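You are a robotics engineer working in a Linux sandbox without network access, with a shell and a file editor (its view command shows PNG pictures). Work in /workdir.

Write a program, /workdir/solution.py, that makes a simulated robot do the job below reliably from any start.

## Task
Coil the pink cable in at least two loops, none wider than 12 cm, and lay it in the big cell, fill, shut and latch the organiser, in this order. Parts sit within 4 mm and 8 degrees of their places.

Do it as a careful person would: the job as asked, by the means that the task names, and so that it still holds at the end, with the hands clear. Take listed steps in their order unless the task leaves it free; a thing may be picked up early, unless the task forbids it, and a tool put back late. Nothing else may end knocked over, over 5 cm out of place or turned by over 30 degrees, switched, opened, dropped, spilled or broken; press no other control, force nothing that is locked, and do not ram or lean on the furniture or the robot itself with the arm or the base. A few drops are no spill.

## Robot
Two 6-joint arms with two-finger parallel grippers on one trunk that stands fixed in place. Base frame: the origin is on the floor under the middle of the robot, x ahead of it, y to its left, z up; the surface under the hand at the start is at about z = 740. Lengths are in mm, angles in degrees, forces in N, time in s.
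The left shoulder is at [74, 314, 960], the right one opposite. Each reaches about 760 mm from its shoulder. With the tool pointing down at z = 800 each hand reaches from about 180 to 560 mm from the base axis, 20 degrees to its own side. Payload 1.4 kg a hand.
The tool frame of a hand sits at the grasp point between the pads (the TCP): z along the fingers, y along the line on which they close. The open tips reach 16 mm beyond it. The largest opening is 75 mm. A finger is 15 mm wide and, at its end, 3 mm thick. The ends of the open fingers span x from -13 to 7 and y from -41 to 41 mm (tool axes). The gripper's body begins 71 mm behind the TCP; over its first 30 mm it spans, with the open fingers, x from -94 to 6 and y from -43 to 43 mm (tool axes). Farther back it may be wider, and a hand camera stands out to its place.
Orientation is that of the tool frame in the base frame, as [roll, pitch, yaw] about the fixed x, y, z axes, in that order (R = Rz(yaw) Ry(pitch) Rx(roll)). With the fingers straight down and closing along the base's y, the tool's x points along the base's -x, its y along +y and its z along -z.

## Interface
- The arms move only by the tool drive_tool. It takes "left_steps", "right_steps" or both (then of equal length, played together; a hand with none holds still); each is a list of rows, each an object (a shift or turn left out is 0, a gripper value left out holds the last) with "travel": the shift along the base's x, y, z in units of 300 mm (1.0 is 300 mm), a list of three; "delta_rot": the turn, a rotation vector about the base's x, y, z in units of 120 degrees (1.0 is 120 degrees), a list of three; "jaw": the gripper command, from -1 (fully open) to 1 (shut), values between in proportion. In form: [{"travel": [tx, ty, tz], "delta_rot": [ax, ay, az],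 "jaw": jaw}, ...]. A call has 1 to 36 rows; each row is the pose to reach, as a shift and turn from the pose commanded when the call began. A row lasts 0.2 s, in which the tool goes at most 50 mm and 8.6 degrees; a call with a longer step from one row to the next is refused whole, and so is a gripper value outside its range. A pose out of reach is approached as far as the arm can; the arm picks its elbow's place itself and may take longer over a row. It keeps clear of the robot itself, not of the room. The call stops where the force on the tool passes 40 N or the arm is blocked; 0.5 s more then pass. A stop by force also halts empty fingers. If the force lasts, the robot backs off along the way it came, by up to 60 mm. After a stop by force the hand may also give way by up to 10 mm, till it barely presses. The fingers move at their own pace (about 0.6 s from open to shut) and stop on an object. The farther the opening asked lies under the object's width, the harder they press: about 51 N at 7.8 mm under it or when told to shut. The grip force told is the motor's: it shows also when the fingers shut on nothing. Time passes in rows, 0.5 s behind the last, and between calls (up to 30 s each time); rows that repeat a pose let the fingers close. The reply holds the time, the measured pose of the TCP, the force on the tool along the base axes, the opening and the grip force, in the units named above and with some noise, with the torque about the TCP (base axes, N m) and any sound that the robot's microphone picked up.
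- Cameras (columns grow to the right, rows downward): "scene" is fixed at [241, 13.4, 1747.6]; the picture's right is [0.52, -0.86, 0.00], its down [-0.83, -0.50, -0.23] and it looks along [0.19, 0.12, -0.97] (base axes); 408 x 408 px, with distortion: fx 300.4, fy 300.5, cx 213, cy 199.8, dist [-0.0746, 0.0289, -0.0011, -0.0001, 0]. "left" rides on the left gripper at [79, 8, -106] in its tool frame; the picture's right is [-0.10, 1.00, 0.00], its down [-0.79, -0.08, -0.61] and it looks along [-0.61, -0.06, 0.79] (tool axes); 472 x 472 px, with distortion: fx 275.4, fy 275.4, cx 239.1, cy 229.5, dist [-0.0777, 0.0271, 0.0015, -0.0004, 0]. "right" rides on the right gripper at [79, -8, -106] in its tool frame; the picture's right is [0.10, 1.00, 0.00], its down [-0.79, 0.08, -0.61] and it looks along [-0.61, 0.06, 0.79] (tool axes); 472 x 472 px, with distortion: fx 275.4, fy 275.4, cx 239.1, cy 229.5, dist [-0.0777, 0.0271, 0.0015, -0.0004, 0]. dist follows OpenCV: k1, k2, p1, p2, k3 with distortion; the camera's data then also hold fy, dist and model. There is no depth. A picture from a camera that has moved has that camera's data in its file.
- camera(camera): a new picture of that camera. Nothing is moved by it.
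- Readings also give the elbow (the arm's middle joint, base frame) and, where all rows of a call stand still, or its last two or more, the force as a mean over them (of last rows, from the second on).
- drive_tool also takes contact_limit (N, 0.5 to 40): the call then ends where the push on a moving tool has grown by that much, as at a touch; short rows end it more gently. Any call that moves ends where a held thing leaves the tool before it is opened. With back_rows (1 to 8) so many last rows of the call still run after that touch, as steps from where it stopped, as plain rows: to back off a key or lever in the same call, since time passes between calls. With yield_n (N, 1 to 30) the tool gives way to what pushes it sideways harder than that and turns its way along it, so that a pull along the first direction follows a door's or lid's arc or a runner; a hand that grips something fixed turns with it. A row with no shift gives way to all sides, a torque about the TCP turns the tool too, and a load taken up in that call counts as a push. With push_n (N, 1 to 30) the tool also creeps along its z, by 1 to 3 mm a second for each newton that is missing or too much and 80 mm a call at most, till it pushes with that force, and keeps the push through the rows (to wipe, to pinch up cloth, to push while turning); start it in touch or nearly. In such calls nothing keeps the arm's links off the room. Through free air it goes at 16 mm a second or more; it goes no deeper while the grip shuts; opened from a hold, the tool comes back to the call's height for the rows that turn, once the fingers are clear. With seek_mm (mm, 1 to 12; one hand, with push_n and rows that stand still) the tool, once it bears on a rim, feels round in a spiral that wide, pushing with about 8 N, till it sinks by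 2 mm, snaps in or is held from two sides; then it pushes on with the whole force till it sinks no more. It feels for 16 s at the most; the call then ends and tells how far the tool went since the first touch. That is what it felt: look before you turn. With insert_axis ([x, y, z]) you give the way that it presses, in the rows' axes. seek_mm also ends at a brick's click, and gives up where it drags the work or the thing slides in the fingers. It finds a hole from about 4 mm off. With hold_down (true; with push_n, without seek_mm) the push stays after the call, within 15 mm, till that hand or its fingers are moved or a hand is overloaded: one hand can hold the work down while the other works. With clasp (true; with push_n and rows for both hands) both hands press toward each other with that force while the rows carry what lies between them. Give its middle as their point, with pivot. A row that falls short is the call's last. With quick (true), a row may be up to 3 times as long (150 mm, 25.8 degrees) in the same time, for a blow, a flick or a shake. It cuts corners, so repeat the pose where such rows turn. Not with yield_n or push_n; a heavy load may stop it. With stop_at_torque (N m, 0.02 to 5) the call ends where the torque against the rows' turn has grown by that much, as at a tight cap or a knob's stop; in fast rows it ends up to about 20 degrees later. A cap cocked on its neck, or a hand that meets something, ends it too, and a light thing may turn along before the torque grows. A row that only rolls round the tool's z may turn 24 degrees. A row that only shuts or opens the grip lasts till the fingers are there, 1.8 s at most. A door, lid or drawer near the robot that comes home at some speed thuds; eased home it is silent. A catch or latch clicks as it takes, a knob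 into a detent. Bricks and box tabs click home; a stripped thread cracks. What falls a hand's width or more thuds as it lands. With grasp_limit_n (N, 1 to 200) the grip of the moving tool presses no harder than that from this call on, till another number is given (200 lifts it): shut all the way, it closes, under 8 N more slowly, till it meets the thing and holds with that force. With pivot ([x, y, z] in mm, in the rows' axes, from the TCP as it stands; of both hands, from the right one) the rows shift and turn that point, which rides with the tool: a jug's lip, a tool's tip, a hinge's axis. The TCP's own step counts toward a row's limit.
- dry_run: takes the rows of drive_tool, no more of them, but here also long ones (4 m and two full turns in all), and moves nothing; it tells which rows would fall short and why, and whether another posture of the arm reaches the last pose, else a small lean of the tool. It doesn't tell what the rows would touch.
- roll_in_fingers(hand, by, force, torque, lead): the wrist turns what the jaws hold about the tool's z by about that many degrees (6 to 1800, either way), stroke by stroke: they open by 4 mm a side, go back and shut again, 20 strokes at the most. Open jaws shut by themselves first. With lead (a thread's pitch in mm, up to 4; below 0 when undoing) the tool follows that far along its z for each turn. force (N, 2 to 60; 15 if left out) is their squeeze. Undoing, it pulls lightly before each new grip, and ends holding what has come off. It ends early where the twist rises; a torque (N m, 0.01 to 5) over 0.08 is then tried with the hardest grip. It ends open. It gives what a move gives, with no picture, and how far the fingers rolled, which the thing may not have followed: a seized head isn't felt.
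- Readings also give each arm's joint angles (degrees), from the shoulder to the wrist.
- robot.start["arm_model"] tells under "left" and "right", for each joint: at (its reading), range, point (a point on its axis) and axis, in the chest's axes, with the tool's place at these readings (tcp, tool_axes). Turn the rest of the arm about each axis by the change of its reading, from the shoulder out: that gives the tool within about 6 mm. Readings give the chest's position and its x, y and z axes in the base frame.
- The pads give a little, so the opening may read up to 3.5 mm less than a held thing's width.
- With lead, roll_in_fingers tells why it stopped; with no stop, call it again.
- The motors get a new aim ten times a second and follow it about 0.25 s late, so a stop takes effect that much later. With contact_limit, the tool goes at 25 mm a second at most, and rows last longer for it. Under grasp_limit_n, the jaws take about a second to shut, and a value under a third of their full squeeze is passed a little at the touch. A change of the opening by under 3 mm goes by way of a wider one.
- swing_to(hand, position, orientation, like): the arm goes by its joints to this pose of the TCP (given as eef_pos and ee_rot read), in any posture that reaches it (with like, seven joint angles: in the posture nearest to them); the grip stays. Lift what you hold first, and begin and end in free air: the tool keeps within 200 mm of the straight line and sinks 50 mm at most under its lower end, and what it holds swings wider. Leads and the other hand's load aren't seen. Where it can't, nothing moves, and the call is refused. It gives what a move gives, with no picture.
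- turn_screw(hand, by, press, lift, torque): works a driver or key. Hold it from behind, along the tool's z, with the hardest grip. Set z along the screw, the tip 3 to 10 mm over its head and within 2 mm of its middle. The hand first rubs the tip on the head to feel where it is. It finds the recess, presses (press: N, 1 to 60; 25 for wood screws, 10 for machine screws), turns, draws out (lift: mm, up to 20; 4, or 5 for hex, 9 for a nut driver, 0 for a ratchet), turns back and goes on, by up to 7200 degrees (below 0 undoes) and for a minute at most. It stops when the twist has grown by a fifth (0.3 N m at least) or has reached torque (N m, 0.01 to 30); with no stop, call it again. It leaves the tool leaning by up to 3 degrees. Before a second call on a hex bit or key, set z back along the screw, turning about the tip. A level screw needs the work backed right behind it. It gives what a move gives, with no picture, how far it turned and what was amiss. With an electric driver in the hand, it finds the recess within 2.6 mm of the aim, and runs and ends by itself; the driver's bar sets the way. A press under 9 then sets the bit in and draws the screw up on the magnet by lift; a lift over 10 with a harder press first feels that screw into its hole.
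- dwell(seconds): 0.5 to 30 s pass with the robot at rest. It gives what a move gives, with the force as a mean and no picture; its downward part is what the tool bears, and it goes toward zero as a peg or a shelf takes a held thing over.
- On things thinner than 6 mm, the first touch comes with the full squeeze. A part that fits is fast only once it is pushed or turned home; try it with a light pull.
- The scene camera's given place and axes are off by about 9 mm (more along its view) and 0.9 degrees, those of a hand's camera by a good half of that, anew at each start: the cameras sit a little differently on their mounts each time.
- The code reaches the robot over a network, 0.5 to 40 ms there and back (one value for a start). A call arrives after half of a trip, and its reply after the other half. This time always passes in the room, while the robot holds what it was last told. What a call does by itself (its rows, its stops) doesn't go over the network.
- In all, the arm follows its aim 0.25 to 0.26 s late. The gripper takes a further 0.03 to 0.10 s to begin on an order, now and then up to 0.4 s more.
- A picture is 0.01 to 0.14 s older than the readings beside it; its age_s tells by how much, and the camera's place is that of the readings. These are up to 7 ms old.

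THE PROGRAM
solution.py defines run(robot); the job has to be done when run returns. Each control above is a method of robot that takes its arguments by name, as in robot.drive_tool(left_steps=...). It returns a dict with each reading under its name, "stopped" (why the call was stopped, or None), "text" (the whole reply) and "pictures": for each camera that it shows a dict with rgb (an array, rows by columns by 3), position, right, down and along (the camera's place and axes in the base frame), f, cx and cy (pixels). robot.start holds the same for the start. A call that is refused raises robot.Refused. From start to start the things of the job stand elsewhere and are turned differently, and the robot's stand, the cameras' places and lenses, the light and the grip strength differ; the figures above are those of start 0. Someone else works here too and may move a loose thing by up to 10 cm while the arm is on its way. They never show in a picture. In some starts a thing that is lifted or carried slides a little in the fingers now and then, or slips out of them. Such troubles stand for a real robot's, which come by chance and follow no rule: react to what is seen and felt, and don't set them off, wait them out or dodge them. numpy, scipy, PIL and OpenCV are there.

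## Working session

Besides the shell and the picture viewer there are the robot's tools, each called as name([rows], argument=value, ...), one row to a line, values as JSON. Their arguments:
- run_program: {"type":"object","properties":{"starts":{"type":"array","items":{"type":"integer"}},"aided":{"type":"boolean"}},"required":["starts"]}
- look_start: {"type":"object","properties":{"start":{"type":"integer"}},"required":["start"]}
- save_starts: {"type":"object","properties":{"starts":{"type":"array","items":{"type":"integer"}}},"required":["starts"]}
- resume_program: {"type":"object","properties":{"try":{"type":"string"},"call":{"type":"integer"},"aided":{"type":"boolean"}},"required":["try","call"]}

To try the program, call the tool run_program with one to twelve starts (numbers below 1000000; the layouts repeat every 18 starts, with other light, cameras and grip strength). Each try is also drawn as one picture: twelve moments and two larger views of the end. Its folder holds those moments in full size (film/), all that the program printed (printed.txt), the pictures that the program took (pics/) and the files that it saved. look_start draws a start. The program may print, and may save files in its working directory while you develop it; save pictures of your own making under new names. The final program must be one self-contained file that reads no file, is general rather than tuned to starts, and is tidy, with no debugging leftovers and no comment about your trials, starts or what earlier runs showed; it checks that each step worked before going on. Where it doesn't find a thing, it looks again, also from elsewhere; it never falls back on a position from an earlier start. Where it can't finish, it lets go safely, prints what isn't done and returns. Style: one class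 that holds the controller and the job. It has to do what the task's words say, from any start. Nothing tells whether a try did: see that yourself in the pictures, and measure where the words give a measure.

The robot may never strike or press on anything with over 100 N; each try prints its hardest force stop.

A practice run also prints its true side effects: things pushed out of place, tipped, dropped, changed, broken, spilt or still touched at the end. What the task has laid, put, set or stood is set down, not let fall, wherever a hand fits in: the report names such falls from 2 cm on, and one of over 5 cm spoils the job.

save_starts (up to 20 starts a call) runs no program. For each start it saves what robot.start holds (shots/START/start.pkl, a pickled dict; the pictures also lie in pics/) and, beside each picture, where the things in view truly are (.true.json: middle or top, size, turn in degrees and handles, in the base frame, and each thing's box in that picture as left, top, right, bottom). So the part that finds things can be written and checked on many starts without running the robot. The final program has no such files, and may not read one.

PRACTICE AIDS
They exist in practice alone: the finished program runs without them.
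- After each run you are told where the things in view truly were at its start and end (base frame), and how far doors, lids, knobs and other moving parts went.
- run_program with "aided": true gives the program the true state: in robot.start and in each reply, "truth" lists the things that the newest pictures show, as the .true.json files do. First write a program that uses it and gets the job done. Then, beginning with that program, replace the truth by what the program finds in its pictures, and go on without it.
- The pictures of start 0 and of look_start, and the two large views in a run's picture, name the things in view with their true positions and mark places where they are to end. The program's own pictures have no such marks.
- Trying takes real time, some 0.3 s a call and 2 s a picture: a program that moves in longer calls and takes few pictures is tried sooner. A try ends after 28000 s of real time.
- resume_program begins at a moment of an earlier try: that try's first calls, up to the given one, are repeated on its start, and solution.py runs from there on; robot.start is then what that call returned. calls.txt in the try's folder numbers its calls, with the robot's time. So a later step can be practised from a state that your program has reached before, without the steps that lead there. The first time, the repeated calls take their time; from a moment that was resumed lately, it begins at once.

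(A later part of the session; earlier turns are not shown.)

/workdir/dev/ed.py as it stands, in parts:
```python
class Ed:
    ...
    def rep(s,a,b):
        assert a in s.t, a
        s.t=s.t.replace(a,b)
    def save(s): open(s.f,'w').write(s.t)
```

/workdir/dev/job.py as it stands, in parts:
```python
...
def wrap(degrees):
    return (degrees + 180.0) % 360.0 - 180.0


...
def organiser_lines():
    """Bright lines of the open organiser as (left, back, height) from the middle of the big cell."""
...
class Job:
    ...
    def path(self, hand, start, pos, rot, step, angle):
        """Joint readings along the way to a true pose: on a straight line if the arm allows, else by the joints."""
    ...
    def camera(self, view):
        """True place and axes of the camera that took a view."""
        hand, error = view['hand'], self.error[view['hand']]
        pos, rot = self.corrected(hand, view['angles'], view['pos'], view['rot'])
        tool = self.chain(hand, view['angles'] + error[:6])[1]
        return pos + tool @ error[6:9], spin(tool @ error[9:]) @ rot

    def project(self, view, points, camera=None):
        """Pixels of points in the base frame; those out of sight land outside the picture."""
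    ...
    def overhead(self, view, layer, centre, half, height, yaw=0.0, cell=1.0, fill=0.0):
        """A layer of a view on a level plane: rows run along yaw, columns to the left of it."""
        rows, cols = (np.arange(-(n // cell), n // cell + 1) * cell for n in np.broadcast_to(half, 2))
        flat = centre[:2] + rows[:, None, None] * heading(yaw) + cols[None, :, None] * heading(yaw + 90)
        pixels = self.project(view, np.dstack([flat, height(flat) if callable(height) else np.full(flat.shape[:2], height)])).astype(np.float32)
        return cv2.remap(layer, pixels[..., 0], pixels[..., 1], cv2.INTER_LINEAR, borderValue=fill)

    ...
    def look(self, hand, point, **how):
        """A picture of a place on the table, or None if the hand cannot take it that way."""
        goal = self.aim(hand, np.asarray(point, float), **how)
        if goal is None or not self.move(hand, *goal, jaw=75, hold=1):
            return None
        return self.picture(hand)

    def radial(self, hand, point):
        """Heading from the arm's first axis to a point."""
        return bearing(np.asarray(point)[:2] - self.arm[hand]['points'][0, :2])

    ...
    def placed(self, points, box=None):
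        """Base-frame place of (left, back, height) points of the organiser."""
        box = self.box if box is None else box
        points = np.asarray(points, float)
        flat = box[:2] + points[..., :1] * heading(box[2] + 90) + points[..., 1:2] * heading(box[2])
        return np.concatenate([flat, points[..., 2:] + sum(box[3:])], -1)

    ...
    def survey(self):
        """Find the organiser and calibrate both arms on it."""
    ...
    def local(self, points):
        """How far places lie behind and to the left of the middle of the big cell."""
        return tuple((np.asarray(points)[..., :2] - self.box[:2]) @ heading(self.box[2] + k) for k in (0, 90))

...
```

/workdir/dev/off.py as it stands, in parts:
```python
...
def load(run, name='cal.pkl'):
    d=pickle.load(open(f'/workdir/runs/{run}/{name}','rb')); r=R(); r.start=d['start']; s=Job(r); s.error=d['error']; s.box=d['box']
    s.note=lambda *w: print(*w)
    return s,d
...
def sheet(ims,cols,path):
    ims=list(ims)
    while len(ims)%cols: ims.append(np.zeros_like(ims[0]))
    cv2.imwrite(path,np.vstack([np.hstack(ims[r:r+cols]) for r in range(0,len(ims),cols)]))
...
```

```bash
cd /workdir && cat dev/t_p7.py dev/hook.py dev/mk.sh dev/l.sh dev/ed.py dev/off.py; cat dev/opt3.py
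```

```text
def test(s, robot):
    import os
    if int(os.getcwd().split('start')[-1]) // 18 % 2: ANCHOR[:] = 48, 26
    views = s.survey()
    pickle.dump(dict(views=views, error=s.error, box=s.box, start={k: v for k, v in robot.start.items() if k != 'pictures'}), open('cal.pkl', 'wb'))
    pitch = s.take_middle()
    if pitch is None: return s.note('no middle')
    s.rise('left', 820)
    s.anchor(pitch, 55, 25, 50, 28)
    pickle.dump(dict(error=s.error, box=s.box, level=s.level), open('state.pkl', 'wb'))
    s.park_plug([s.box[:2] + p for p in ([130, -220], [150, -130], [150, -400], [0, -330])])
    s.snap('anchor')
    def cell():
        v = s.look('right', s.box[:2] + [0, -10], yaw=s.radial('right', s.box), height=900, lean=5)
        if v: s.show(v, s.box[:2], 100, height=TABLE + 14)
    s.note('B', s.lobe(1, 380, pitch)); cell()
    s.note('A', s.lobe(-1, -100, pitch)); cell()
    s.park('right')
    s.anchor(pitch, 24, 44, 30, 12); s.anchor(pitch, 24, 46, 12, 12)
    s.let_go('left'); s.park('left'); cell()


import pickle, traceback
def run(robot):
    np.set_printoptions(precision=1, suppress=True, linewidth=200, legacy='1.25')
    if 'RESUME' in globals():
        now = robot.start; robot.start = pickle.load(open(f'/workdir/runs/{RESUME}/cal.pkl', 'rb'))['start']; s = Job(robot)
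        s.__dict__.update(pickle.load(open(f'/workdir/runs/{RESUME}/{globals().get("STATE", "state")}.pkl', 'rb'))); s.reply = {**s.reply, **now}
        [s.resume(h) for h in HANDS]
    else: s = Job(robot)
    try: test(s, robot)
    except Exception: s.note(traceback.format_exc()[-900:]); print('EXC')
cd /workdir; cat dev/job.py dev/$1.py dev/hook.py > solution.py; python -m py_compile solution.py
cd /workdir; date; for d in runs/$1_*; do echo "== $d"; grep -v -e ' pinch [lr]' -e ' box' -e '^  *[~^]' -e 'sweep \[\]' $d/log.txt | sed 's/, /,/g; s/  */ /g' | cut -c1-${2:-170}; done; sh dev/tiles.sh $1 >/dev/null
class Ed:
    def __init__(s,f='/workdir/dev/job.py'): s.f=f; s.t=open(f).read()
    def put(s,a,b,new=''):
        i=s.t.index(a); j=s.t.index(b,i); s.t=s.t[:i]+new+s.t[j:]
    def rep(s,a,b):
        assert a in s.t, a
        s.t=s.t.replace(a,b)
    def save(s): open(s.f,'w').write(s.t)
import pickle, sys, numpy as np, cv2, json, glob
sys.path.insert(0,'/workdir/dev')
from job import *
np.set_printoptions(precision=1, suppress=True, linewidth=200, legacy='1.25')
class R: pass
def load(run, name='cal.pkl'):
    d=pickle.load(open(f'/workdir/runs/{run}/{name}','rb')); r=R(); r.start=d['start']; s=Job(r); s.error=d['error']; s.box=d['box']
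    s.note=lambda *w: print(*w)
    return s,d
def overlay(s,v,k=2):
    im=cv2.resize(np.uint8(np.clip(v['rgb'][...,::-1]*1.3,0,255)),None,fx=k,fy=k,interpolation=cv2.INTER_CUBIC)
    for a,b in LINES:
        for p in s.project(v,s.placed(np.linspace(a,b,14))): cv2.circle(im,tuple(np.int32((p+.5)*k*16-8)),20,(0,0,255),-1,cv2.LINE_AA,4)
    return im
def sheet(ims,cols,path):
    ims=list(ims)
    while len(ims)%cols: ims.append(np.zeros_like(ims[0]))
    cv2.imwrite(path,np.vstack([np.hstack(ims[r:r+cols]) for r in range(0,len(ims),cols)]))
def startview(st,h):
    shot=st['pictures'][h]; rgb=np.asarray(shot['rgb'],np.float32)
    return dict(hand=h,rgb=rgb,dist=np.array(shot['dist'],float),focal=np.array([shot['f'],shot['fy']]),middle=np.array([shot['cx'],shot['cy']]),pos=np.array(shot['position'],float),rot=np.array([shot['right'],shot['down'],shot['along']],float).T,angles=np.array(st[h+'_joint angles'])[JOINTS],bright=np.log(cv2.GaussianBlur(0.6 * rgb[..., 2] + 0.4 * rgb[..., 1], (0, 0), 0.7) + 25))
def shot(k):
    st=pickle.load(open(f'/workdir/shots/{k}/start.pkl','rb')); r=R(); r.start=st; T={}
    for f in glob.glob(f'/workdir/shots/{k}/pics/*.true.json'):
        for t in json.load(open(f))['things']: T[t['name']]=t
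    return Job(r),st,T
import sys,time,pickle; sys.path.insert(0,'/workdir/dev')
from sim_sw import *
import opt_lobe as O
from scipy.spatial.distance import pdist
Y=500; NW=7; L=465
def unpack(x): return x[:4],x[4:].reshape(NW,4)
def run(x,seed,L,Y,log=False):
    s,g=O.world(seed//2*4+(seed&1)*2,L); A,Wp=unpack(x); ea=np.r_[g.normal(0,3,2),g.normal(0,1.5)]; eh=np.r_[g.normal(0,4,2),g.normal(0,1.5)]; dy=g.uniform(-6,6)
    hy=180+g.normal(0,5); ld=H(262+g.uniform(-20,60)); lean=lambda z:g.uniform(12,30)*ld
    s.to(.6,(0,np.r_[25*H(137),50]+ea,hy+47,28*H(137)),(1,[30,-185,85],440,[0,0])); s.to(.4,(1,[24,-155,50],490)); s.to(.2,(1,[24,-155,6],490))
    s.release(1); s.run(.3); y0=s.take(1,s.n+1,430,180); s.gap[1]=8
    if log: s.snap('%d'%(y0-180))
    s.up(1,50,.15)
    for j,w in enumerate(Wp):
        tg=[(1,w[:3]+eh,180+Y+dy-max(w[3],0),lean(w[2]))]
        if j==NW-1: tg.append((0,np.r_[0,A[2],A[3]]+ea,hy))
        s.to(.7 if j==0 else .45,*tg)
        if j==0: s.to(.4,(0,np.r_[0,A[0],A[1]]+ea,hy,40*H(hy-90)))
        if log and j>0: s.snap(j)
    s.run(.05); s.release(1); s.run(.45); P=s.pts()
    if not np.isfinite(P).all(): return 100,[]
    Q=P[3:,:2]@Rz(s.box[2])[:2,:2]; out=np.maximum(np.abs(Q)-[59,63],0).max(1); z=P[3:,2]; edge=(np.abs(Q)-[52,56]).max(1)>0
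    a=np.unwrap(np.arctan2(P[:,1],P[:,0])); turn=(a[-1]-a[0])/2/np.pi; r=np.linalg.norm(P[:-1,:2],axis=1); wd=pdist(P[:-1,:2]).max()
    c=min(9,np.sqrt(out.max())+.1*out.mean()+3*(out.max()>2))+.12*np.clip((z*edge).max()-19,0,12)+.04*max(0,z[3:].max()-22)+5*max(0,1.35-turn)+.05*np.clip(r.max()-56,0,25)+.06*max(0,22-r.min())
    c+=.1*np.clip(wd-110,0,30)
    if log: s.snap('%.1f o%d w%d'%(c,out.max(),wd))
    return c,[(t,P,Hh,s.box[2]) for t,P,Hh in s.log]
def limits(x):
    A,Wp=unpack(x); p=max(0,A[0]-56)+max(0,30-A[2])
    for r,z in (A[:2],A[2:]): p+=max(0,30-(z+(65-r)*1.11-9))+max(0,9-z)
    for j,w in enumerate(Wp):
        p+=max(0,w[2]-290)*.2+max(0,-w[3])*.3+max(0,np.hypot(w[0],w[1])-140)*.2+max(0,np.interp(w[2],(50,110),(-18,-70))-w[0])*.3+max(0,w[0]-100)*.3
        if w[2]<220: p+=max(0,w[1]-(A[2 if j==NW-1 else 0]-58))*.3
        p+=max(0,(9 if np.hypot(w[0],w[1])<36 else 42)-w[2])*.5
    p+=max(0,Wp[-1,2]-16)*.5+max(0,np.hypot(*Wp[-1,:2])-34)*.5
    return p*.3
O.run,O.limits=run,limits
NOW=np.r_[52,34,52,34, -10,-38,282,236, 95,-52,236,99, 17,-40,189,54, -64,-47,91,44, -84,-52,117,11, -22,-26,36,10, -14,-22,9,10.]
X0=np.r_[52,32,38,12, -10,-38,282,236, 95,-52,236,99, 17,-40,189,54, -54,-47,105,44, -62,-52,105,11, -10,-32,52,5, 6,-24,10,3.]
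SG=np.r_[3,3,4,3,np.tile([18,18,18,22],6),10,8,2,8.]
if __name__=='__main__':
    gens=int(sys.argv[1]); name=sys.argv[2]; x={'NOW':NOW,'X0':X0}.get(sys.argv[3]); x=pickle.load(open(f'/workdir/v/{sys.argv[3]}.pkl','rb')) if x is None else x
    with Pool(2) as pool:
        if gens: x=O.cma(x,SG*(float(sys.argv[4]) if len(sys.argv)>4 else 1),L,Y,gens,pool,ns=4,name=name)
        R=pool.starmap(run,[(x,k,L,Y,True) for k in range(20)]); print(*[r[1][-1][0] for r in R],sep=' | '); print(np.round(x[:4])); print(np.round(x[4:]).reshape(-1,4).tolist())
        ims=[draw([l[:3] for l in r[1]],box=np.array([0,0,r[1][0][3]]),span=260,size=110,cols=8) for r in R[:8]]
        cv2.imwrite(f'/workdir/v/{name}.png',np.vstack([np.hstack(ims[i:i+2]) for i in range(0,len(ims),2)]))
```

```bash
cd /workdir && ls start0/pics shots/0/pics; python - <<'E'
import json,glob
for k in (0,3,9,11):
    T={}
    for f in glob.glob(f'shots/{k}/pics/*.true.json'):
        for t in json.load(open(f))['things']: T[t['name']]=t
    if k==0:
        for n,t in T.items(): print({a:b for a,b in t.items() if a!='box'})
for k in range(18):
    T={}
    for f in glob.glob(f'shots/{k}/pics/*.true.json'):
        for t in json.load(open(f))['things']: T[t['name']]=t
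    print(k,[(n[-14:],t.get('centre'),t.get('yaw')) for n,t in T.items() if 'white' in n or 'organiser' in n][:3])
E
```

```text
shots/0/pics:
000_left.json
000_left.png
000_left.true.json
000_right.json
000_right.png
000_right.true.json
000_scene.json
000_scene.png
000_scene.true.json

start0/pics:
000_left.json
000_left.png
000_right.json
000_right.png
000_scene.json
000_scene.png
{'name': 'pink cable', 'centre': [443.0, -170.0, 742.0], 'corners': [[375.0, -305.0, 742.0], [528.0, -291.0, 742.0], [504.0, -35.0, 742.0], [348.0, -54.0, 742.0]], 'top_z': 744.0}
{'name': 'big cell', 'top': [400.0, 96.0, 742.0], 'size': [132.0, 124.0], 'yaw': -81.0}
{'name': 'guest cable organiser', 'centre': [393.0, 128.0, 753.0], 'size': [203.0, 132.0, 27.0], 'yaw': -81.0, 'tilt': 0, 'foot_top_z': [740.0, 767.0]}
{'name': 'strapped white cable', 'centre': [454.0, 375.0, 750.0], 'size': [56.0, 56.0, 20.0], 'yaw': -124.0, 'tilt': 0, 'foot_top_z': [740.0, 760.0]}
{'name': 'organiser lid', 'centre': [524.0, 148.0, 751.0], 'handles': [[587.0, 158.0, 744.0]], 'moves': 'turns', 'axis': [-0.15, 0.99, 0.0], 'pivot': [460.0, 138.0, 767.0], 'now': 188.4, 'shut_open': [0.0, 200.0]}
{'name': 'wide pink plug', 'centre': [600.0, -125.0, 744.0], 'size': [15.0, 8.0, 38.0], 'yaw': -85.0, 'tilt': 90, 'foot_top_z': [740.0, 748.0]}
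0 [('able organiser', [393.0, 128.0, 753.0], -81.0), ('ed white cable', [454.0, 375.0, 750.0], -124.0), ('organiser lid', [524.0, 148.0, 751.0], None)]
1 [('able organiser', [305.0, 39.0, 753.0], -104.0), ('ed white cable', [335.0, 234.0, 750.0], -178.0), ('organiser lid', [433.0, 7.0, 751.0], None)]
2 [('able organiser', [375.0, 43.0, 753.0], -81.0), ('ed white cable', [335.0, 274.0, 750.0], -89.0), ('organiser lid', [505.0, 65.0, 751.0], None)]
3 [('able organiser', [277.0, 52.0, 753.0], -114.0), ('ed white cable', [334.0, 297.0, 750.0], -69.0), ('organiser lid', [398.0, -2.0, 751.0], None)]
4 [('able organiser', [330.0, -5.0, 753.0], -90.0), ('ed white cable', [431.0, 209.0, 750.0], 94.0), ('organiser lid', [462.0, -4.0, 751.0], None)]
5 [('able organiser', [243.0, 24.0, 753.0], -67.0), ('ed white cable', [244.0, 220.0, 750.0], -149.0), ('organiser lid', [365.0, 75.0, 751.0], None)]
6 [('able organiser', [327.0, -58.0, 753.0], -100.0), ('ed white cable', [527.0, 115.0, 750.0], 58.0), ('organiser lid', [457.0, -82.0, 751.0], None)]
7 [('able organiser', [303.0, 40.0, 753.0], -118.0), ('ed white cable', [271.0, 245.0, 750.0], -178.0), ('organiser lid', [420.0, -22.0, 751.0], None)]
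8 [('able organiser', [293.0, 24.0, 753.0], -89.0), ('ed white cable', [456.0, 313.0, 750.0], -127.0), ('organiser lid', [425.0, 25.0, 751.0], None)]
9 [('able organiser', [258.0, 129.0, 753.0], -124.0), ('ed white cable', [355.0, 325.0, 750.0], 33.0), ('rganiser latch', [396.0, -33.0, 743.0], None)]
10 [('able organiser', [340.0, 175.0, 753.0], -67.0), ('ed white cable', [280.0, 367.0, 750.0], 134.0), ('organiser lid', [462.0, 226.0, 751.0], None)]
11 [('able organiser', [405.0, 4.0, 753.0], -69.0), ('ed white cable', [382.0, 204.0, 750.0], -165.0), ('organiser lid', [529.0, 51.0, 751.0], None)]
12 [('able organiser', [271.0, 149.0, 753.0], -55.0), ('ed white cable', [278.0, 376.0, 750.0], -138.0), ('organiser lid', [380.0, 224.0, 751.0], None)]
13 [('able organiser', [366.0, 123.0, 753.0], -100.0), ('ed white cable', [439.0, 411.0, 750.0], 117.0), ('organiser lid', [497.0, 101.0, 751.0], None)]
14 [('able organiser', [257.0, -56.0, 753.0], -94.0), ('ed white cable', [378.0, 288.0, 750.0], 118.0), ('organiser lid', [389.0, -65.0, 751.0], None)]
15 [('able organiser', [271.0, 63.0, 753.0], -111.0), ('ed white cable', [340.0, 268.0, 750.0], -114.0), ('organiser lid', [394.0, 16.0, 751.0], None)]
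16 [('able organiser', [273.0, -39.0, 753.0], -86.0), ('ed white cable', [394.0, 203.0, 750.0], 96.0), ('organiser lid', [405.0, -31.0, 751.0], None)]
17 [('able organiser', [302.0, 67.0, 753.0], -86.0), ('ed white cable', [389.0, 298.0, 750.0], 56.0), ('organiser lid', [434.0, 76.0, 751.0], None)]
```

View /workdir/start0/pics/000_right.png

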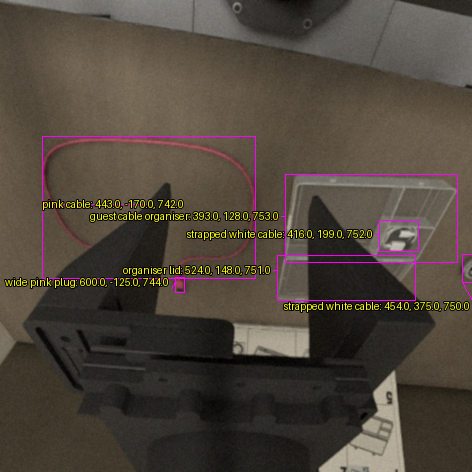

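```bash
cd /workdir && cat > dev/t_w0.py <<'E'

def test(s, robot):
    views = s.survey()
    truth = [t for t in robot.camera(camera='scene').get('truth') or []] + list(robot.start.get('truth') or [])
    loose = [t for t in truth if 'white' in t['name'] and t['centre'][2] < 751]
    more = []
    for place in ((330, 270), (430, 280)):
        more.append(s.look('left', np.array(place) + [0, s.box[1] * .6], yaw=0.6 * s.radial('left', place), lean=5, height=950))
    p = np.array(loose[0]['centre'][:2])
    for height, aside in ((860, 0), (830, 40), (830, -40)):
        more.append(s.look('left', p, yaw=s.radial('left', p) + aside, height=height))
    p = s.placed([100, 0, 0])[:2]
    more.append(s.look('left', p, yaw=s.radial('left', p), height=850))
    p = s.placed([89, 195, 0])[:2]
    more.append(s.look('left', p, yaw=s.radial('left', p), height=820))
    pickle.dump(dict(views=views, more=more, truth=truth, error=s.error, box=s.box, start={k: v for k, v in robot.start.items() if k != 'pictures'}), open('cal.pkl', 'wb'))
    pickle.dump(dict(error=s.error, box=s.box, level=s.level), open('state.pkl', 'wb'))
E
sh dev/mk.sh t_w0; cat v/qB.txt | tail -3
```

```text
0 med 10.00 best 5.53 lim 0.35
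1 med 10.73 best 10.46 lim 0.55
```

run_program(starts=[0,3,9,11,13,6], aided=true)

```text
start 0: the program ran to its end; ended at 57 s after 43 calls; force stops 0; side effects: none; picture: runs/051_start0/film.png
truly, at the start (base frame, mm): pink cable middle [443.0, -170.0, 742.0]; big cell top [400.0, 96.0, 742.0], turned -81.0 degrees; guest cable organiser middle [393.0, 128.0, 753.0], turned -81.0 degrees; strapped white cable middle [416.0, 199.0, 752.0], turned -81.0 degrees; strapped white cable middle [454.0, 375.0, 750.0], turned -124.0 degrees; organiser lid middle [524.0, 148.0, 751.0], turned to 188.4 degrees (shut 0.0, open 200.0); wide pink plug middle [600.0, -125.0, 744.0], turned -85.0 degrees
truly, at the end (base frame, mm): pink cable middle [443.0, -170.0, 742.0]; big cell top [400.0, 96.0, 742.0], turned -81.0 degrees; guest cable organiser middle [393.0, 128.0, 753.0], turned -81.0 degrees; strapped white cable middle [416.0, 199.0, 752.0], turned -81.0 degrees; left organiser latch middle [588.0, 214.0, 743.0], turned to 88.0 degrees (shut 0.0, open 110.0); organiser lid middle [524.0, 148.0, 751.0], turned to 188.4 degrees (shut 0.0, open 200.0); right organiser latch middle [605.0, 104.0, 743.0], turned to 88.0 degrees (shut 0.0, open 110.0); leaflet middle [792.0, 131.0, 873.0], turned -85.0 degrees; wide pink plug middle [600.0, -125.0, 744.0], turned -85.0 degrees
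truly, parts that move: organiser lid turns from 0 (shut) to 200 (open) degrees: 188.4 at the start, 188.4 to 188.4 on the way, 188.4 at the end; right organiser latch turns from 0 (shut) to 110 (open) degrees: 88 at the start, 88 to 88 on the way, 88 at the end; left organiser latch turns from 0 (shut) to 110 (open) degrees: 88 at the start, 88 to 88 on the way, 88 at the end

start 3: the program ran to its end; ended at 66 s after 49 calls; force stops 0; side effects: none; picture: runs/051_start3/film.png
truly, at the start (base frame, mm): pink cable middle [344.0, -246.0, 742.0]; big cell top [265.0, 21.0, 742.0], turned -114.0 degrees; guest cable organiser middle [277.0, 52.0, 753.0], turned -114.0 degrees; strapped white cable middle [335.0, 100.0, 752.0], turned -114.0 degrees; strapped white cable middle [334.0, 297.0, 750.0], turned -69.0 degrees; organiser lid middle [398.0, -2.0, 751.0], turned to 188.4 degrees (shut 0.0, open 200.0); wide pink plug middle [473.0, -145.0, 744.0], turned -63.0 degrees; small pink plug middle [500.0, -199.0, 743.0], turned -63.0 degrees; leaflet middle [677.0, 85.0, 873.0], turned -100.0 degrees
truly, at the end (base frame, mm): pink cable middle [344.0, -246.0, 742.0]; big cell top [265.0, 21.0, 742.0], turned -114.0 degrees; guest cable organiser middle [277.0, 52.0, 753.0], turned -114.0 degrees; strapped white cable middle [335.0, 100.0, 752.0], turned -114.0 degrees; strapped white cable middle [334.0, 297.0, 750.0], turned -69.0 degrees; left organiser latch middle [488.0, 19.0, 743.0], turned to 88.0 degrees (shut 0.0, open 110.0); organiser lid middle [398.0, -2.0, 751.0], turned to 188.4 degrees (shut 0.0, open 200.0); right organiser latch middle [442.0, -83.0, 743.0], turned to 88.0 degrees (shut 0.0, open 110.0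); wide pink plug middle [473.0, -145.0, 744.0], turned -63.0 degrees; leaflet middle [677.0, 85.0, 873.0], turned -100.0 degrees; small pink plug middle [500.0, -199.0, 743.0], turned -63.0 degrees
truly, parts that move: organiser lid turns from 0 (shut) to 200 (open) degrees: 188.4 at the start, 188.4 to 188.4 on the way, 188.4 at the end; right organiser latch turns from 0 (shut) to 110 (open) degrees: 88 at the start, 88 to 88 on the way, 88 at the end; left organiser latch turns from 0 (shut) to 110 (open) degrees: 88 at the start, 88 to 88 on the way, 88 at the end

start 9: the program ran to its end; ended at 82 s after 49 calls; force stops 0; side effects: none; picture: runs/051_start9/film.png
truly, at the start (base frame, mm): pink cable middle [311.0, -261.0, 742.0]; big cell top [240.0, 100.0, 742.0], turned -124.0 degrees; guest cable organiser middle [258.0, 129.0, 753.0], turned -124.0 degrees; strapped white cable middle [323.0, 165.0, 752.0], turned -124.0 degrees; strapped white cable middle [355.0, 325.0, 750.0], turned 33.0 degrees; right organiser latch middle [396.0, -33.0, 743.0], turned to 88.0 degrees (shut 0.0, open 110.0); organiser lid middle [367.0, 55.0, 751.0], turned to 188.4 degrees (shut 0.0, open 200.0); wide pink plug middle [451.0, -177.0, 744.0], turned -70.0 degrees
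truly, at the end (base frame, mm): pink cable middle [311.0, -261.0, 742.0]; big cell top [240.0, 100.0, 742.0], turned -124.0 degrees; guest cable organiser middle [258.0, 129.0, 753.0], turned -124.0 degrees; strapped white cable middle [323.0, 165.0, 752.0], turned -124.0 degrees; strapped white cable middle [355.0, 325.0, 750.0], turned 33.0 degrees; left organiser latch middle [459.0, 60.0, 743.0], turned to 88.0 degrees (shut 0.0, open 110.0); organiser lid middle [367.0, 55.0, 751.0], turned to 188.4 degrees (shut 0.0, open 200.0); right organiser latch middle [396.0, -33.0, 743.0], turned to 88.0 degrees (shut 0.0, open 110.0); leaflet middle [689.0, 100.0, 873.0], turned -90.0 degrees; wide pink plug middle [451.0, -177.0, 744.0], turned -70.0 degrees; small pink plug middle [472.0, -234.0, 743.0], turned -70.0 degrees
truly, parts that move: right organiser latch turns from 0 (shut) to 110 (open) degrees: 88 at the start, 88 to 88 on the way, 88 at the end; organiser lid turns from 0 (shut) to 200 (open) degrees: 188.4 at the start, 188.4 to 188.4 on the way, 188.4 at the end; left organiser latch turns from 0 (shut) to 110 (open) degrees: 88 at the start, 88 to 88 on the way, 88 at the end

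start 11: the program ran to its end; ended at 63 s after 49 calls; force stops 0; side effects: none; picture: runs/051_start11/film.png
truly, at the start (base frame, mm): pink cable middle [318.0, -271.0, 742.0]; big cell top [419.0, -26.0, 742.0], turned -69.0 degrees; guest cable organiser middle [405.0, 4.0, 753.0], turned -69.0 degrees; strapped white cable middle [413.0, 79.0, 752.0], turned -69.0 degrees; strapped white cable middle [382.0, 204.0, 750.0], turned -165.0 degrees; wide pink plug middle [417.0, -241.0, 744.0], turned -120.0 degrees; small pink plug middle [387.0, -293.0, 743.0], turned -120.0 degrees; organiser lid middle [529.0, 51.0, 751.0], turned to 188.4 degrees (shut 0.0, open 200.0); leaflet middle [721.0, -126.0, 873.0], turned -91.0 degrees
truly, at the end (base frame, mm): pink cable middle [318.0, -271.0, 742.0]; big cell top [419.0, -26.0, 742.0], turned -69.0 degrees; guest cable organiser middle [405.0, 4.0, 753.0], turned -69.0 degrees; strapped white cable middle [413.0, 79.0, 752.0], turned -69.0 degrees; strapped white cable middle [382.0, 204.0, 750.0], turned -165.0 degrees; left organiser latch middle [577.0, 130.0, 743.0], turned to 88.0 degrees (shut 0.0, open 110.0); organiser lid middle [529.0, 51.0, 751.0], turned to 188.4 degrees (shut 0.0, open 200.0); right organiser latch middle [617.0, 25.0, 743.0], turned to 88.0 degrees (shut 0.0, open 110.0); small pink plug middle [387.0, -293.0, 743.0], turned -120.0 degrees; leaflet middle [721.0, -126.0, 873.0], turned -91.0 degrees; wide pink plug middle [417.0, -241.0, 744.0], turned -120.0 degrees
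truly, parts that move: organiser lid turns from 0 (shut) to 200 (open) degrees: 188.4 at the start, 188.4 to 188.4 on the way, 188.4 at the end; left organiser latch turns from 0 (shut) to 110 (open) degrees: 88 at the start, 88 to 88 on the way, 88 at the end; right organiser latch turns from 0 (shut) to 110 (open) degrees: 88 at the start, 88 to 88 on the way, 88 at the end

start 13: the program ran to its end; ended at 61 s after 45 calls; force stops 0; side effects: none; picture: runs/051_start13/film.png
truly, at the start (base frame, mm): pink cable middle [277.0, -136.0, 742.0]; big cell top [363.0, 90.0, 742.0], turned -100.0 degrees; guest cable organiser middle [366.0, 123.0, 753.0], turned -100.0 degrees; strapped white cable middle [410.0, 183.0, 752.0], turned -100.0 degrees; strapped white cable middle [439.0, 411.0, 750.0], turned 117.0 degrees; small pink plug middle [364.0, -117.0, 743.0], turned -127.0 degrees; wide pink plug middle [401.0, -70.0, 744.0], turned -127.0 degrees; organiser lid middle [497.0, 101.0, 751.0], turned to 188.4 degrees (shut 0.0, open 200.0)
truly, at the end (base frame, mm): pink cable middle [277.0, -136.0, 742.0]; big cell top [363.0, 90.0, 742.0], turned -100.0 degrees; guest cable organiser middle [366.0, 123.0, 753.0], turned -100.0 degrees; strapped white cable middle [410.0, 183.0, 752.0], turned -100.0 degrees; strapped white cable middle [439.0, 411.0, 750.0], turned 117.0 degrees; left organiser latch middle [578.0, 143.0, 743.0], turned to 88.0 degrees (shut 0.0, open 110.0); organiser lid middle [497.0, 101.0, 751.0], turned to 188.4 degrees (shut 0.0, open 200.0); right organiser latch middle [560.0, 33.0, 743.0], turned to 88.0 degrees (shut 0.0, open 110.0); leaflet middle [719.0, 193.0, 873.0], turned -75.0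 degrees; wide pink plug middle [401.0, -70.0, 744.0], turned -127.0 degrees; small pink plug middle [364.0, -117.0, 743.0], turned -127.0 degrees
truly, parts that move: organiser lid turns from 0 (shut) to 200 (open) degrees: 188.4 at the start, 188.4 to 188.4 on the way, 188.4 at the end; right organiser latch turns from 0 (shut) to 110 (open) degrees: 88 at the start, 88 to 88 on the way, 88 at the end; left organiser latch turns from 0 (shut) to 110 (open) degrees: 88 at the start, 88 to 88 on the way, 88 at the end

start 6: the program ran to its end; ended at 64 s after 49 calls; force stops 0; side effects: none; picture: runs/051_start6/film.png
truly, at the start (base frame, mm): pink cable middle [392.0, -352.0, 742.0]; big cell top [322.0, -91.0, 742.0], turned -100.0 degrees; guest cable organiser middle [327.0, -58.0, 753.0], turned -100.0 degrees; strapped white cable middle [371.0, 2.0, 752.0], turned -100.0 degrees; strapped white cable middle [527.0, 115.0, 750.0], turned 58.0 degrees; organiser lid middle [457.0, -82.0, 751.0], turned to 188.4 degrees (shut 0.0, open 200.0); wide pink plug middle [545.0, -359.0, 744.0], turned -122.0 degrees; small pink plug middle [513.0, -410.0, 743.0], turned -122.0 degrees
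truly, at the end (base frame, mm): pink cable middle [392.0, -352.0, 742.0]; big cell top [322.0, -91.0, 742.0], turned -100.0 degrees; guest cable organiser middle [327.0, -58.0, 753.0], turned -100.0 degrees; strapped white cable middle [527.0, 115.0, 750.0], turned 58.0 degrees; left organiser latch middle [539.0, -40.0, 743.0], turned to 88.0 degrees (shut 0.0, open 110.0); organiser lid middle [457.0, -82.0, 751.0], turned to 188.4 degrees (shut 0.0, open 200.0); right organiser latch middle [519.0, -150.0, 743.0], turned to 88.0 degrees (shut 0.0, open 110.0); leaflet middle [769.0, 65.0, 873.0], turned -92.0 degrees; small pink plug middle [513.0, -410.0, 743.0], turned -122.0 degrees; wide pink plug middle [545.0, -359.0, 744.0], turned -122.0 degrees
truly, parts that move: organiser lid turns from 0 (shut) to 200 (open) degrees: 188.4 at the start, 188.4 to 188.4 on the way, 188.4 at the end; left organiser latch turns from 0 (shut) to 110 (open) degrees: 88 at the start, 88 to 88 on the way, 88 at the end; right organiser latch turns from 0 (shut) to 110 (open) degrees: 88 at the start, 88 to 88 on the way, 88 at the end
```

```bash
cd /workdir && cat > /tmp/w.py <<'E'
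import sys; sys.path.insert(0,'/workdir/dev')
from off import *
ims=[]
for k in (0,3,9,11,13,6):
    s,d=load(f'051_start{k}'); T=[t for t in d['truth'] if 'white' in t['name'] and t['centre'][2]<751][0]
    p=np.array(T['centre'][:2]); yaw=T['yaw']+90
    for j,v in enumerate(d['more'][2:6]):
        if v is None: ims.append(np.zeros((301,301,3),np.uint8)); continue
        c,y,h=(p,yaw,755) if j<3 else (s.placed([100,0,0])[:2],s.box[2],757)
        im=s.overhead(v,v['rgb'][...,::-1].copy(),c,50 if j<3 else 75,h,y,cell=(1/3 if j<3 else .5))
        im=cv2.resize(im,(301,301)); ims.append(np.uint8(np.clip(im*1.3,0,255))[::-1,::-1])
sheet(ims[:16],4,'v/a.png')
E
python /tmp/w.py; tail -2 v/qB.txt
```

```text
8 med 9.91 best 6.23 lim 0.00
9 med 12.09 best 8.57 lim 0.00
```

View /workdir/v/a.png

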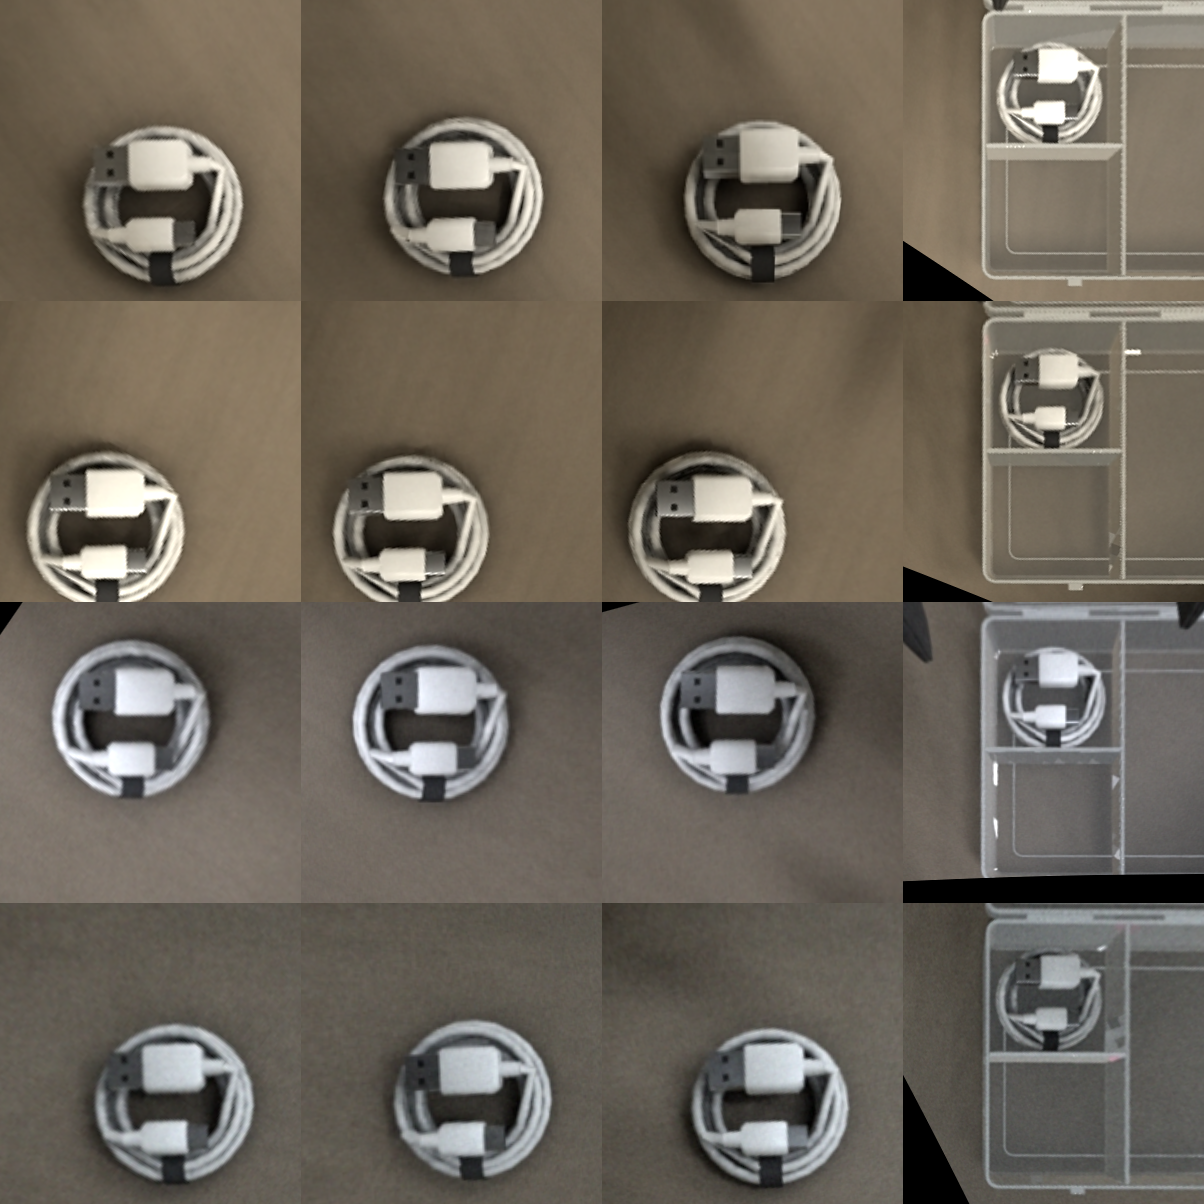

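```bash
cd /workdir && cat > /tmp/w.py <<'E'
import sys; sys.path.insert(0,'/workdir/dev')
from off import *
ims=[]
for k in (0,3,9,11,13,6):
    s,d=load(f'051_start{k}'); v=d['more'][6]
    print(k,s.box,[ (t['top'],t['yaw']+90) for t in d['truth'] if t['name']=='big cell'][:1], s.error['left'], [v.get('fit') for v in d['views']])
    if v is None: continue
    im=s.overhead(v,v['rgb'][...,::-1].copy(),s.placed([89,185,0])[:2],50,745,s.box[2],cell=.25)
    ims.append(np.uint8(np.clip(im*1.3,0,255))[::-1,::-1])
sheet(ims[:6],3,'v/a.png')
E
python /tmp/w.py; tail -2 v/qB.txt
```

```text
0 [391.6  99.9  10.3] [([400.0, 96.0, 742.0], 9.0)] [-0.7 -0.7  1.5  1.7  1.   2.8 -0.3 -2.9  2.1  0.1 -0.4 -0.1] [518, 352, 428, 487, 448, 417, 352, 376, 444, 456, 362]
3 [243.9  21.8 -23.5] [([265.0, 21.0, 742.0], -24.0)] [-1.1 -0.2  2.2  3.8  0.3  1.5  3.1 -0.1 -3.4 -0.6  0.4 -0.1] [426, 314, 413, 424, 368, 434, 451, 510, 343, 504, 497, 429, 379, 434]
9 [233.8 104.7 -33.8] [([240.0, 100.0, 742.0], -34.0)] [-0.5  0.2  0.6  1.1  0.7 -0.9 -7.9  1.1 10.5 -0.6 -1.2  0.4] [486, 294, 289, 456, 359, 123, 283, 414, 330, 404, 471, 451, 370, 400]
11 [420.2  -9.3  23.1] [([419.0, -26.0, 742.0], 21.0)] [-2.2 -0.2  0.7  2.1  0.6  0.1 -2.1 -4.5  2.2 -0.5 -0.4 -0.5] [271, 386, 404, 462, 438, 378, 407, 448, 426, 419, 403, 406, 413, 475]
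13 [355.9  89.8 -10.1] [([363.0, 90.0, 742.0], -10.0)] [-1.1 -0.5  1.3  0.3 -2.6 -4.4 -4.9  1.4  4.5  0.5 -0.3 -0.1] [442, 323, 431, 481, 349, 410, 383, 415, 417, 488, 470, 409]
6 [311.  -93.6 -11.7] [([322.0, -91.0, 742.0], -10.0)] [ 0.9  0.   1.   0.5  1.4 -2.4 -4.4 -0.6  1.3 -0.3 -1.   0.7] [439, 432, 354, 437, 337, 363, 424, 453, 321, 370, 466, 362, 381, 370]
15 med 6.60 best 3.79 lim 0.61
16 med 9.94 best 8.70 lim 0.43
```

View /workdir/v/a.png

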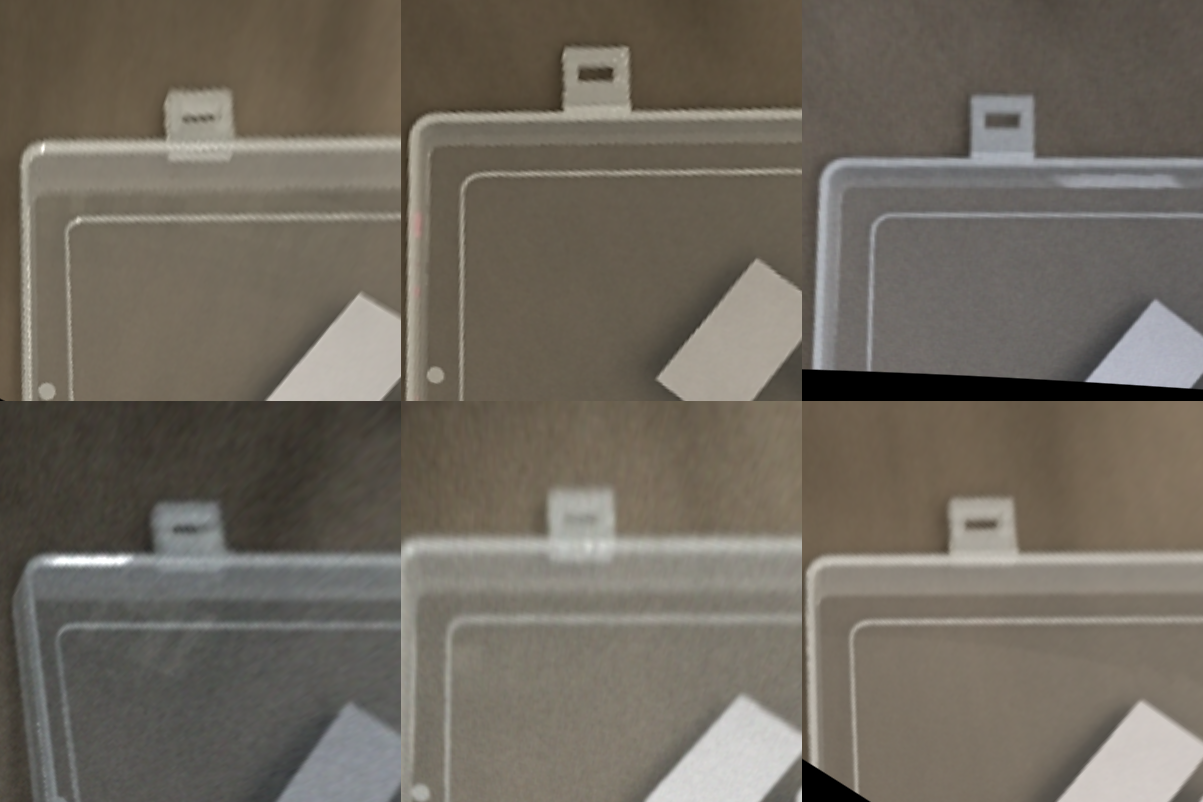

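```bash
cd /workdir
python - <<'E'
import sys; sys.path.insert(0,'dev')
from ed import Ed
e=Ed()
e.rep('''LINES = organiser_lines()
''','''def bundle_pattern():
    """Points on and round the strapped white cable, as (left, back, height) from its middle, and how bright each is."""
    left, back = np.mgrid[-32:33, -32:33].reshape(2, -1) * 1.0
    radius = np.hypot(left, back)
    shade, height = np.select([radius < 16, radius < 26.3], [0.1, 0.7], 0.3), np.where(radius < 28, 752.0, 748.0)
    for right_end, left_end, front, rear, top, bright in ((-4, 4, -27, -16.5, 753, 0.0), (-10, 11, 5, 20.5, 759, 1.0),
                                                          (11, 23, 7, 19, 758, 0.25), (-21, -10, 11, 15, 757, 0.9),
                                                          (-4, 12, -15.5, -5, 758, 1.0), (-11, -4, -14.5, -6, 757, 0.25),
                                                          (12, 22, -12.5, -8, 756, 0.9)):
        inside = (left >= right_end) & (left <= left_end) & (back >= front) & (back <= rear)
        shade[inside], height[inside] = bright, top
    return np.c_[left, back, height][radius < 32], shade[radius < 32]


BUNDLE, BUNDLE_SHADE = bundle_pattern()
LINES = organiser_lines()
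''')
e.rep('''    def plot(self, top, cells):''','''    # ---------------------------------------------------------------- the white cable

    def bundle_match(self, view, pose, camera):
        """How well the white cable's pattern at a pose (x, y, heading of its back, lift) correlates with a view."""
        pixels = self.project(view, self.placed(BUNDLE, pose), camera)
        seen = ndi.map_coordinates(view['bright'], pixels.T[::-1], order=1)
        return np.corrcoef(np.exp(seen), BUNDLE_SHADE)[0, 1] if seen.min() > 0 else 0.0

    def fit_bundle(self, view, pose, steps=(3, 3, 8, 0)):
        """Score and pose of the best match of the white cable near a pose."""
        camera, pose = self.camera(view), np.array(pose, float)
        best = self.bundle_match(view, pose, camera)
        for scale in (1, 1, 1, 0.5, 0.5, 0.5, 0.25, 0.25, 0.12, 0.12, 0.06):
            for step, sign in product(np.diag(steps)[np.nonzero(steps)], (scale, -scale)):
                score = self.bundle_match(view, pose + sign * step, camera)
                if score > best:
                    best, pose = score, pose + sign * step
        return best, pose

    def spot_bundle(self, view, centre, half):
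        """Score and pose of the loose white cable in a view, searched this far round a place."""
        centre = np.asarray(centre, float)[:2]
        top = self.overhead(view, np.exp(view['bright']), centre, half + 30, 755.0, cell=2.0)
        places = centre + 2.0 * np.stack(np.mgrid[:len(top) - 30, :len(top) - 30], -1) - 2 * (half // 2)
        back, left = self.local(places)
        allowed = (np.hypot(back - SMALL_CELL[1] * -1, left - SMALL_CELL[0]) > 25) & (ndi.minimum_filter(top, 25)[15:-15, 15:-15] > 0)
        pattern = np.full((65, 65), 0.3, np.float32)
        pattern[tuple(np.int32(BUNDLE[:, 1::-1] + 32).T)] = BUNDLE_SHADE
        best = (0.0, np.r_[centre, 0, 0])
        for yaw in range(0, 360, 12):
            turned = ndi.rotate(ndi.gaussian_filter(pattern, 1.0), yaw, reshape=False, order=1, cval=0.3)[2:-2:2, 2:-2:2]
            score = cv2.matchTemplate(top, turned, cv2.TM_CCOEFF_NORMED) * allowed
            if score.max() > best[0]:
                best = score.max(), np.r_[places.reshape(-1, 2)[score.argmax()], yaw, 0]
        return self.fit_bundle(view, best[1])

    def plot(self, top, cells):''')
e.rep("MIDDLE = 415.0\n","MIDDLE = 415.0\nSMALL_CELL = np.array([100.5, -31.5, 0.0])      # the empty one, as (left, back) from the big cell\n")
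e.save()
E
cat > /tmp/w.py <<'E'
import sys,time; sys.path.insert(0,'/workdir/dev')
from off import *
acc=[]
for k in (0,3,9,11,13,6):
    s,d=load(f'051_start{k}'); T=[t for t in d['truth'] if 'white' in t['name'] and t['centre'][2]<751][0]
    p=np.array(T['centre'][:2]); yaw=T['yaw']+90; print(k,p,wrap(yaw))
    for j,v in enumerate(d['more'][:5]):
        if v is None: continue
        t=time.time(); sc,po=s.spot_bundle(v,(380,280),230) if j<2 else s.spot_bundle(v,p,60)
        print('   ',round(sc,2),po[:2]-p,round(wrap(po[2]-yaw),1),round(time.time()-t,1), s.fit_bundle(v,po,(2,2,4,4))[1]-po if j>1 else '')
        if j>1:
            im=s.overhead(v,np.exp(v['bright']),po,36,756,po[2],cell=1/8); acc.append(im/np.percentile(im,97))
    v=d['more'][5]; q=s.placed([100.5,31.5,0]); sc,po=s.fit_bundle(v,np.r_[q[:2],s.box[2],2]); print('  cell',round(sc,2),np.array(s.local(po)),po[2]-s.box[2])
a=np.uint8(np.clip(np.mean(acc,0)*230,0,255)); pat=np.full((73,73),.3); pat[tuple(np.int32(BUNDLE[:,1::-1]+36).T)]=BUNDLE_SHADE
b=np.uint8(cv2.resize(pat,(584,584),interpolation=0)[4:-3,4:-3]*230); cv2.imwrite('v/a.png',np.hstack([a[::-1,::-1],b[::-1,::-1]]))
E
python /tmp/w.py
```

```text
0 [454. 375.] -34.0
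    0.76 [-17.2   5.4] -2.0 0.1 
    0.82 [-16.    4.4] -1.5 0.1 
    0.79 [-16.5   6.4] -1.5 0.0 [ 0.   0.  -0.2  0.2]
    0.74 [-16.6   6.4] -1.0 0.0 [-0.2 -0.5 -0.2  2.2]
    0.71 [-14.5   4.4] -2.5 0.0 [0.  0.2 0.5 0.7]
  cell 0.7 [29.4 99.7] -3.5199999999999996
3 [334. 297.] 21.0
    0.76 [-28.2   1.6] -2.0 0.1 
    0.35 [ 110.5 -246.3] -60.0 0.1 
    0.73 [-30.    2.8] -1.5 0.0 [ 0.   0.   0.  -0.5]
    0.76 [-30.9   2.4] -1.0 0.0 [ 0.   0.1  0.2 -0.2]
    0.66 [-30.9   1.5] -2.4 0.0 [0.  0.  0.  0.2]
  cell 0.69 [27.  99.2] -3.039999999999999
9 [355. 325.] 123.0
    0.62 [-11.5   4.3] 176.5 0.1 
    0.36 [169.2 -34.6] 134.5 0.1 
    0.67 [-8.8  4. ] -1.0 0.0 [ 0.  -0.1  0.  -0.2]
    0.68 [-9.2  4. ] 0.5 0.0 [ 0.1  0.   0.2 -0.5]
    0.63 [-8.8  4.9] 0.0 0.0 [ 0.1 -0.1 -0.2 -0.2]
  cell 0.75 [28.2 98.7] -3.039999999999999
11 [382. 204.] -75.0
    0.83 [-14.   15.6] -0.0 0.1 
    0.81 [-11.8  17.4] 0.5 0.1 
    0.8 [-12.2  14.4] -0.5 0.0 [-0.4  0.1 -0.2  1.7]
    0.77 [-11.4  15.1] 0.0 0.0 [-0.4 -0.2  0.2  1.7]
    0.76 [-10.9  14.9] -0.0 0.0 [0.  0.1 0.2 0.7]
  cell 0.62 [27.4 99. ] -3.5199999999999996
13 [439. 411.] -153.0
    0.38 [-20.   12.3] 52.6 0.1 
    0.67 [-5.9  3. ] -2.0 0.1 
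    0.65 [-8.   5.2] -2.5 0.0 [-0.1  0.   0.   0.2]
    0.65 [-8.8  4.9] -2.0 0.0 [-0.4 -0.4  0.   2.2]
    0.7 [-6.9  2.9] -2.0 0.0 [-0.4  0.2  0.   1.2]
  cell 0.73 [ 27.2 100.1] -3.5200000000000014
6 [527. 115.] 148.0
    0.48 [-15.1  -2.5] -14.0 0.1 
    0.47 [-12.6   0.8] -12.0 0.1 
    0.49 [-10.9  -2.4] -8.0 0.0 [0.  0.  0.  0.2]
    0.58 [-11.2  -4.4] -6.5 0.0 [-0.4 -0.1  0.   0.7]
    0.59 [-6.4 -0.1] -2.5 0.0 [-0.1  0.   0.   0. ]
  cell 0.68 [ 28.3 101.2] -4.0
```

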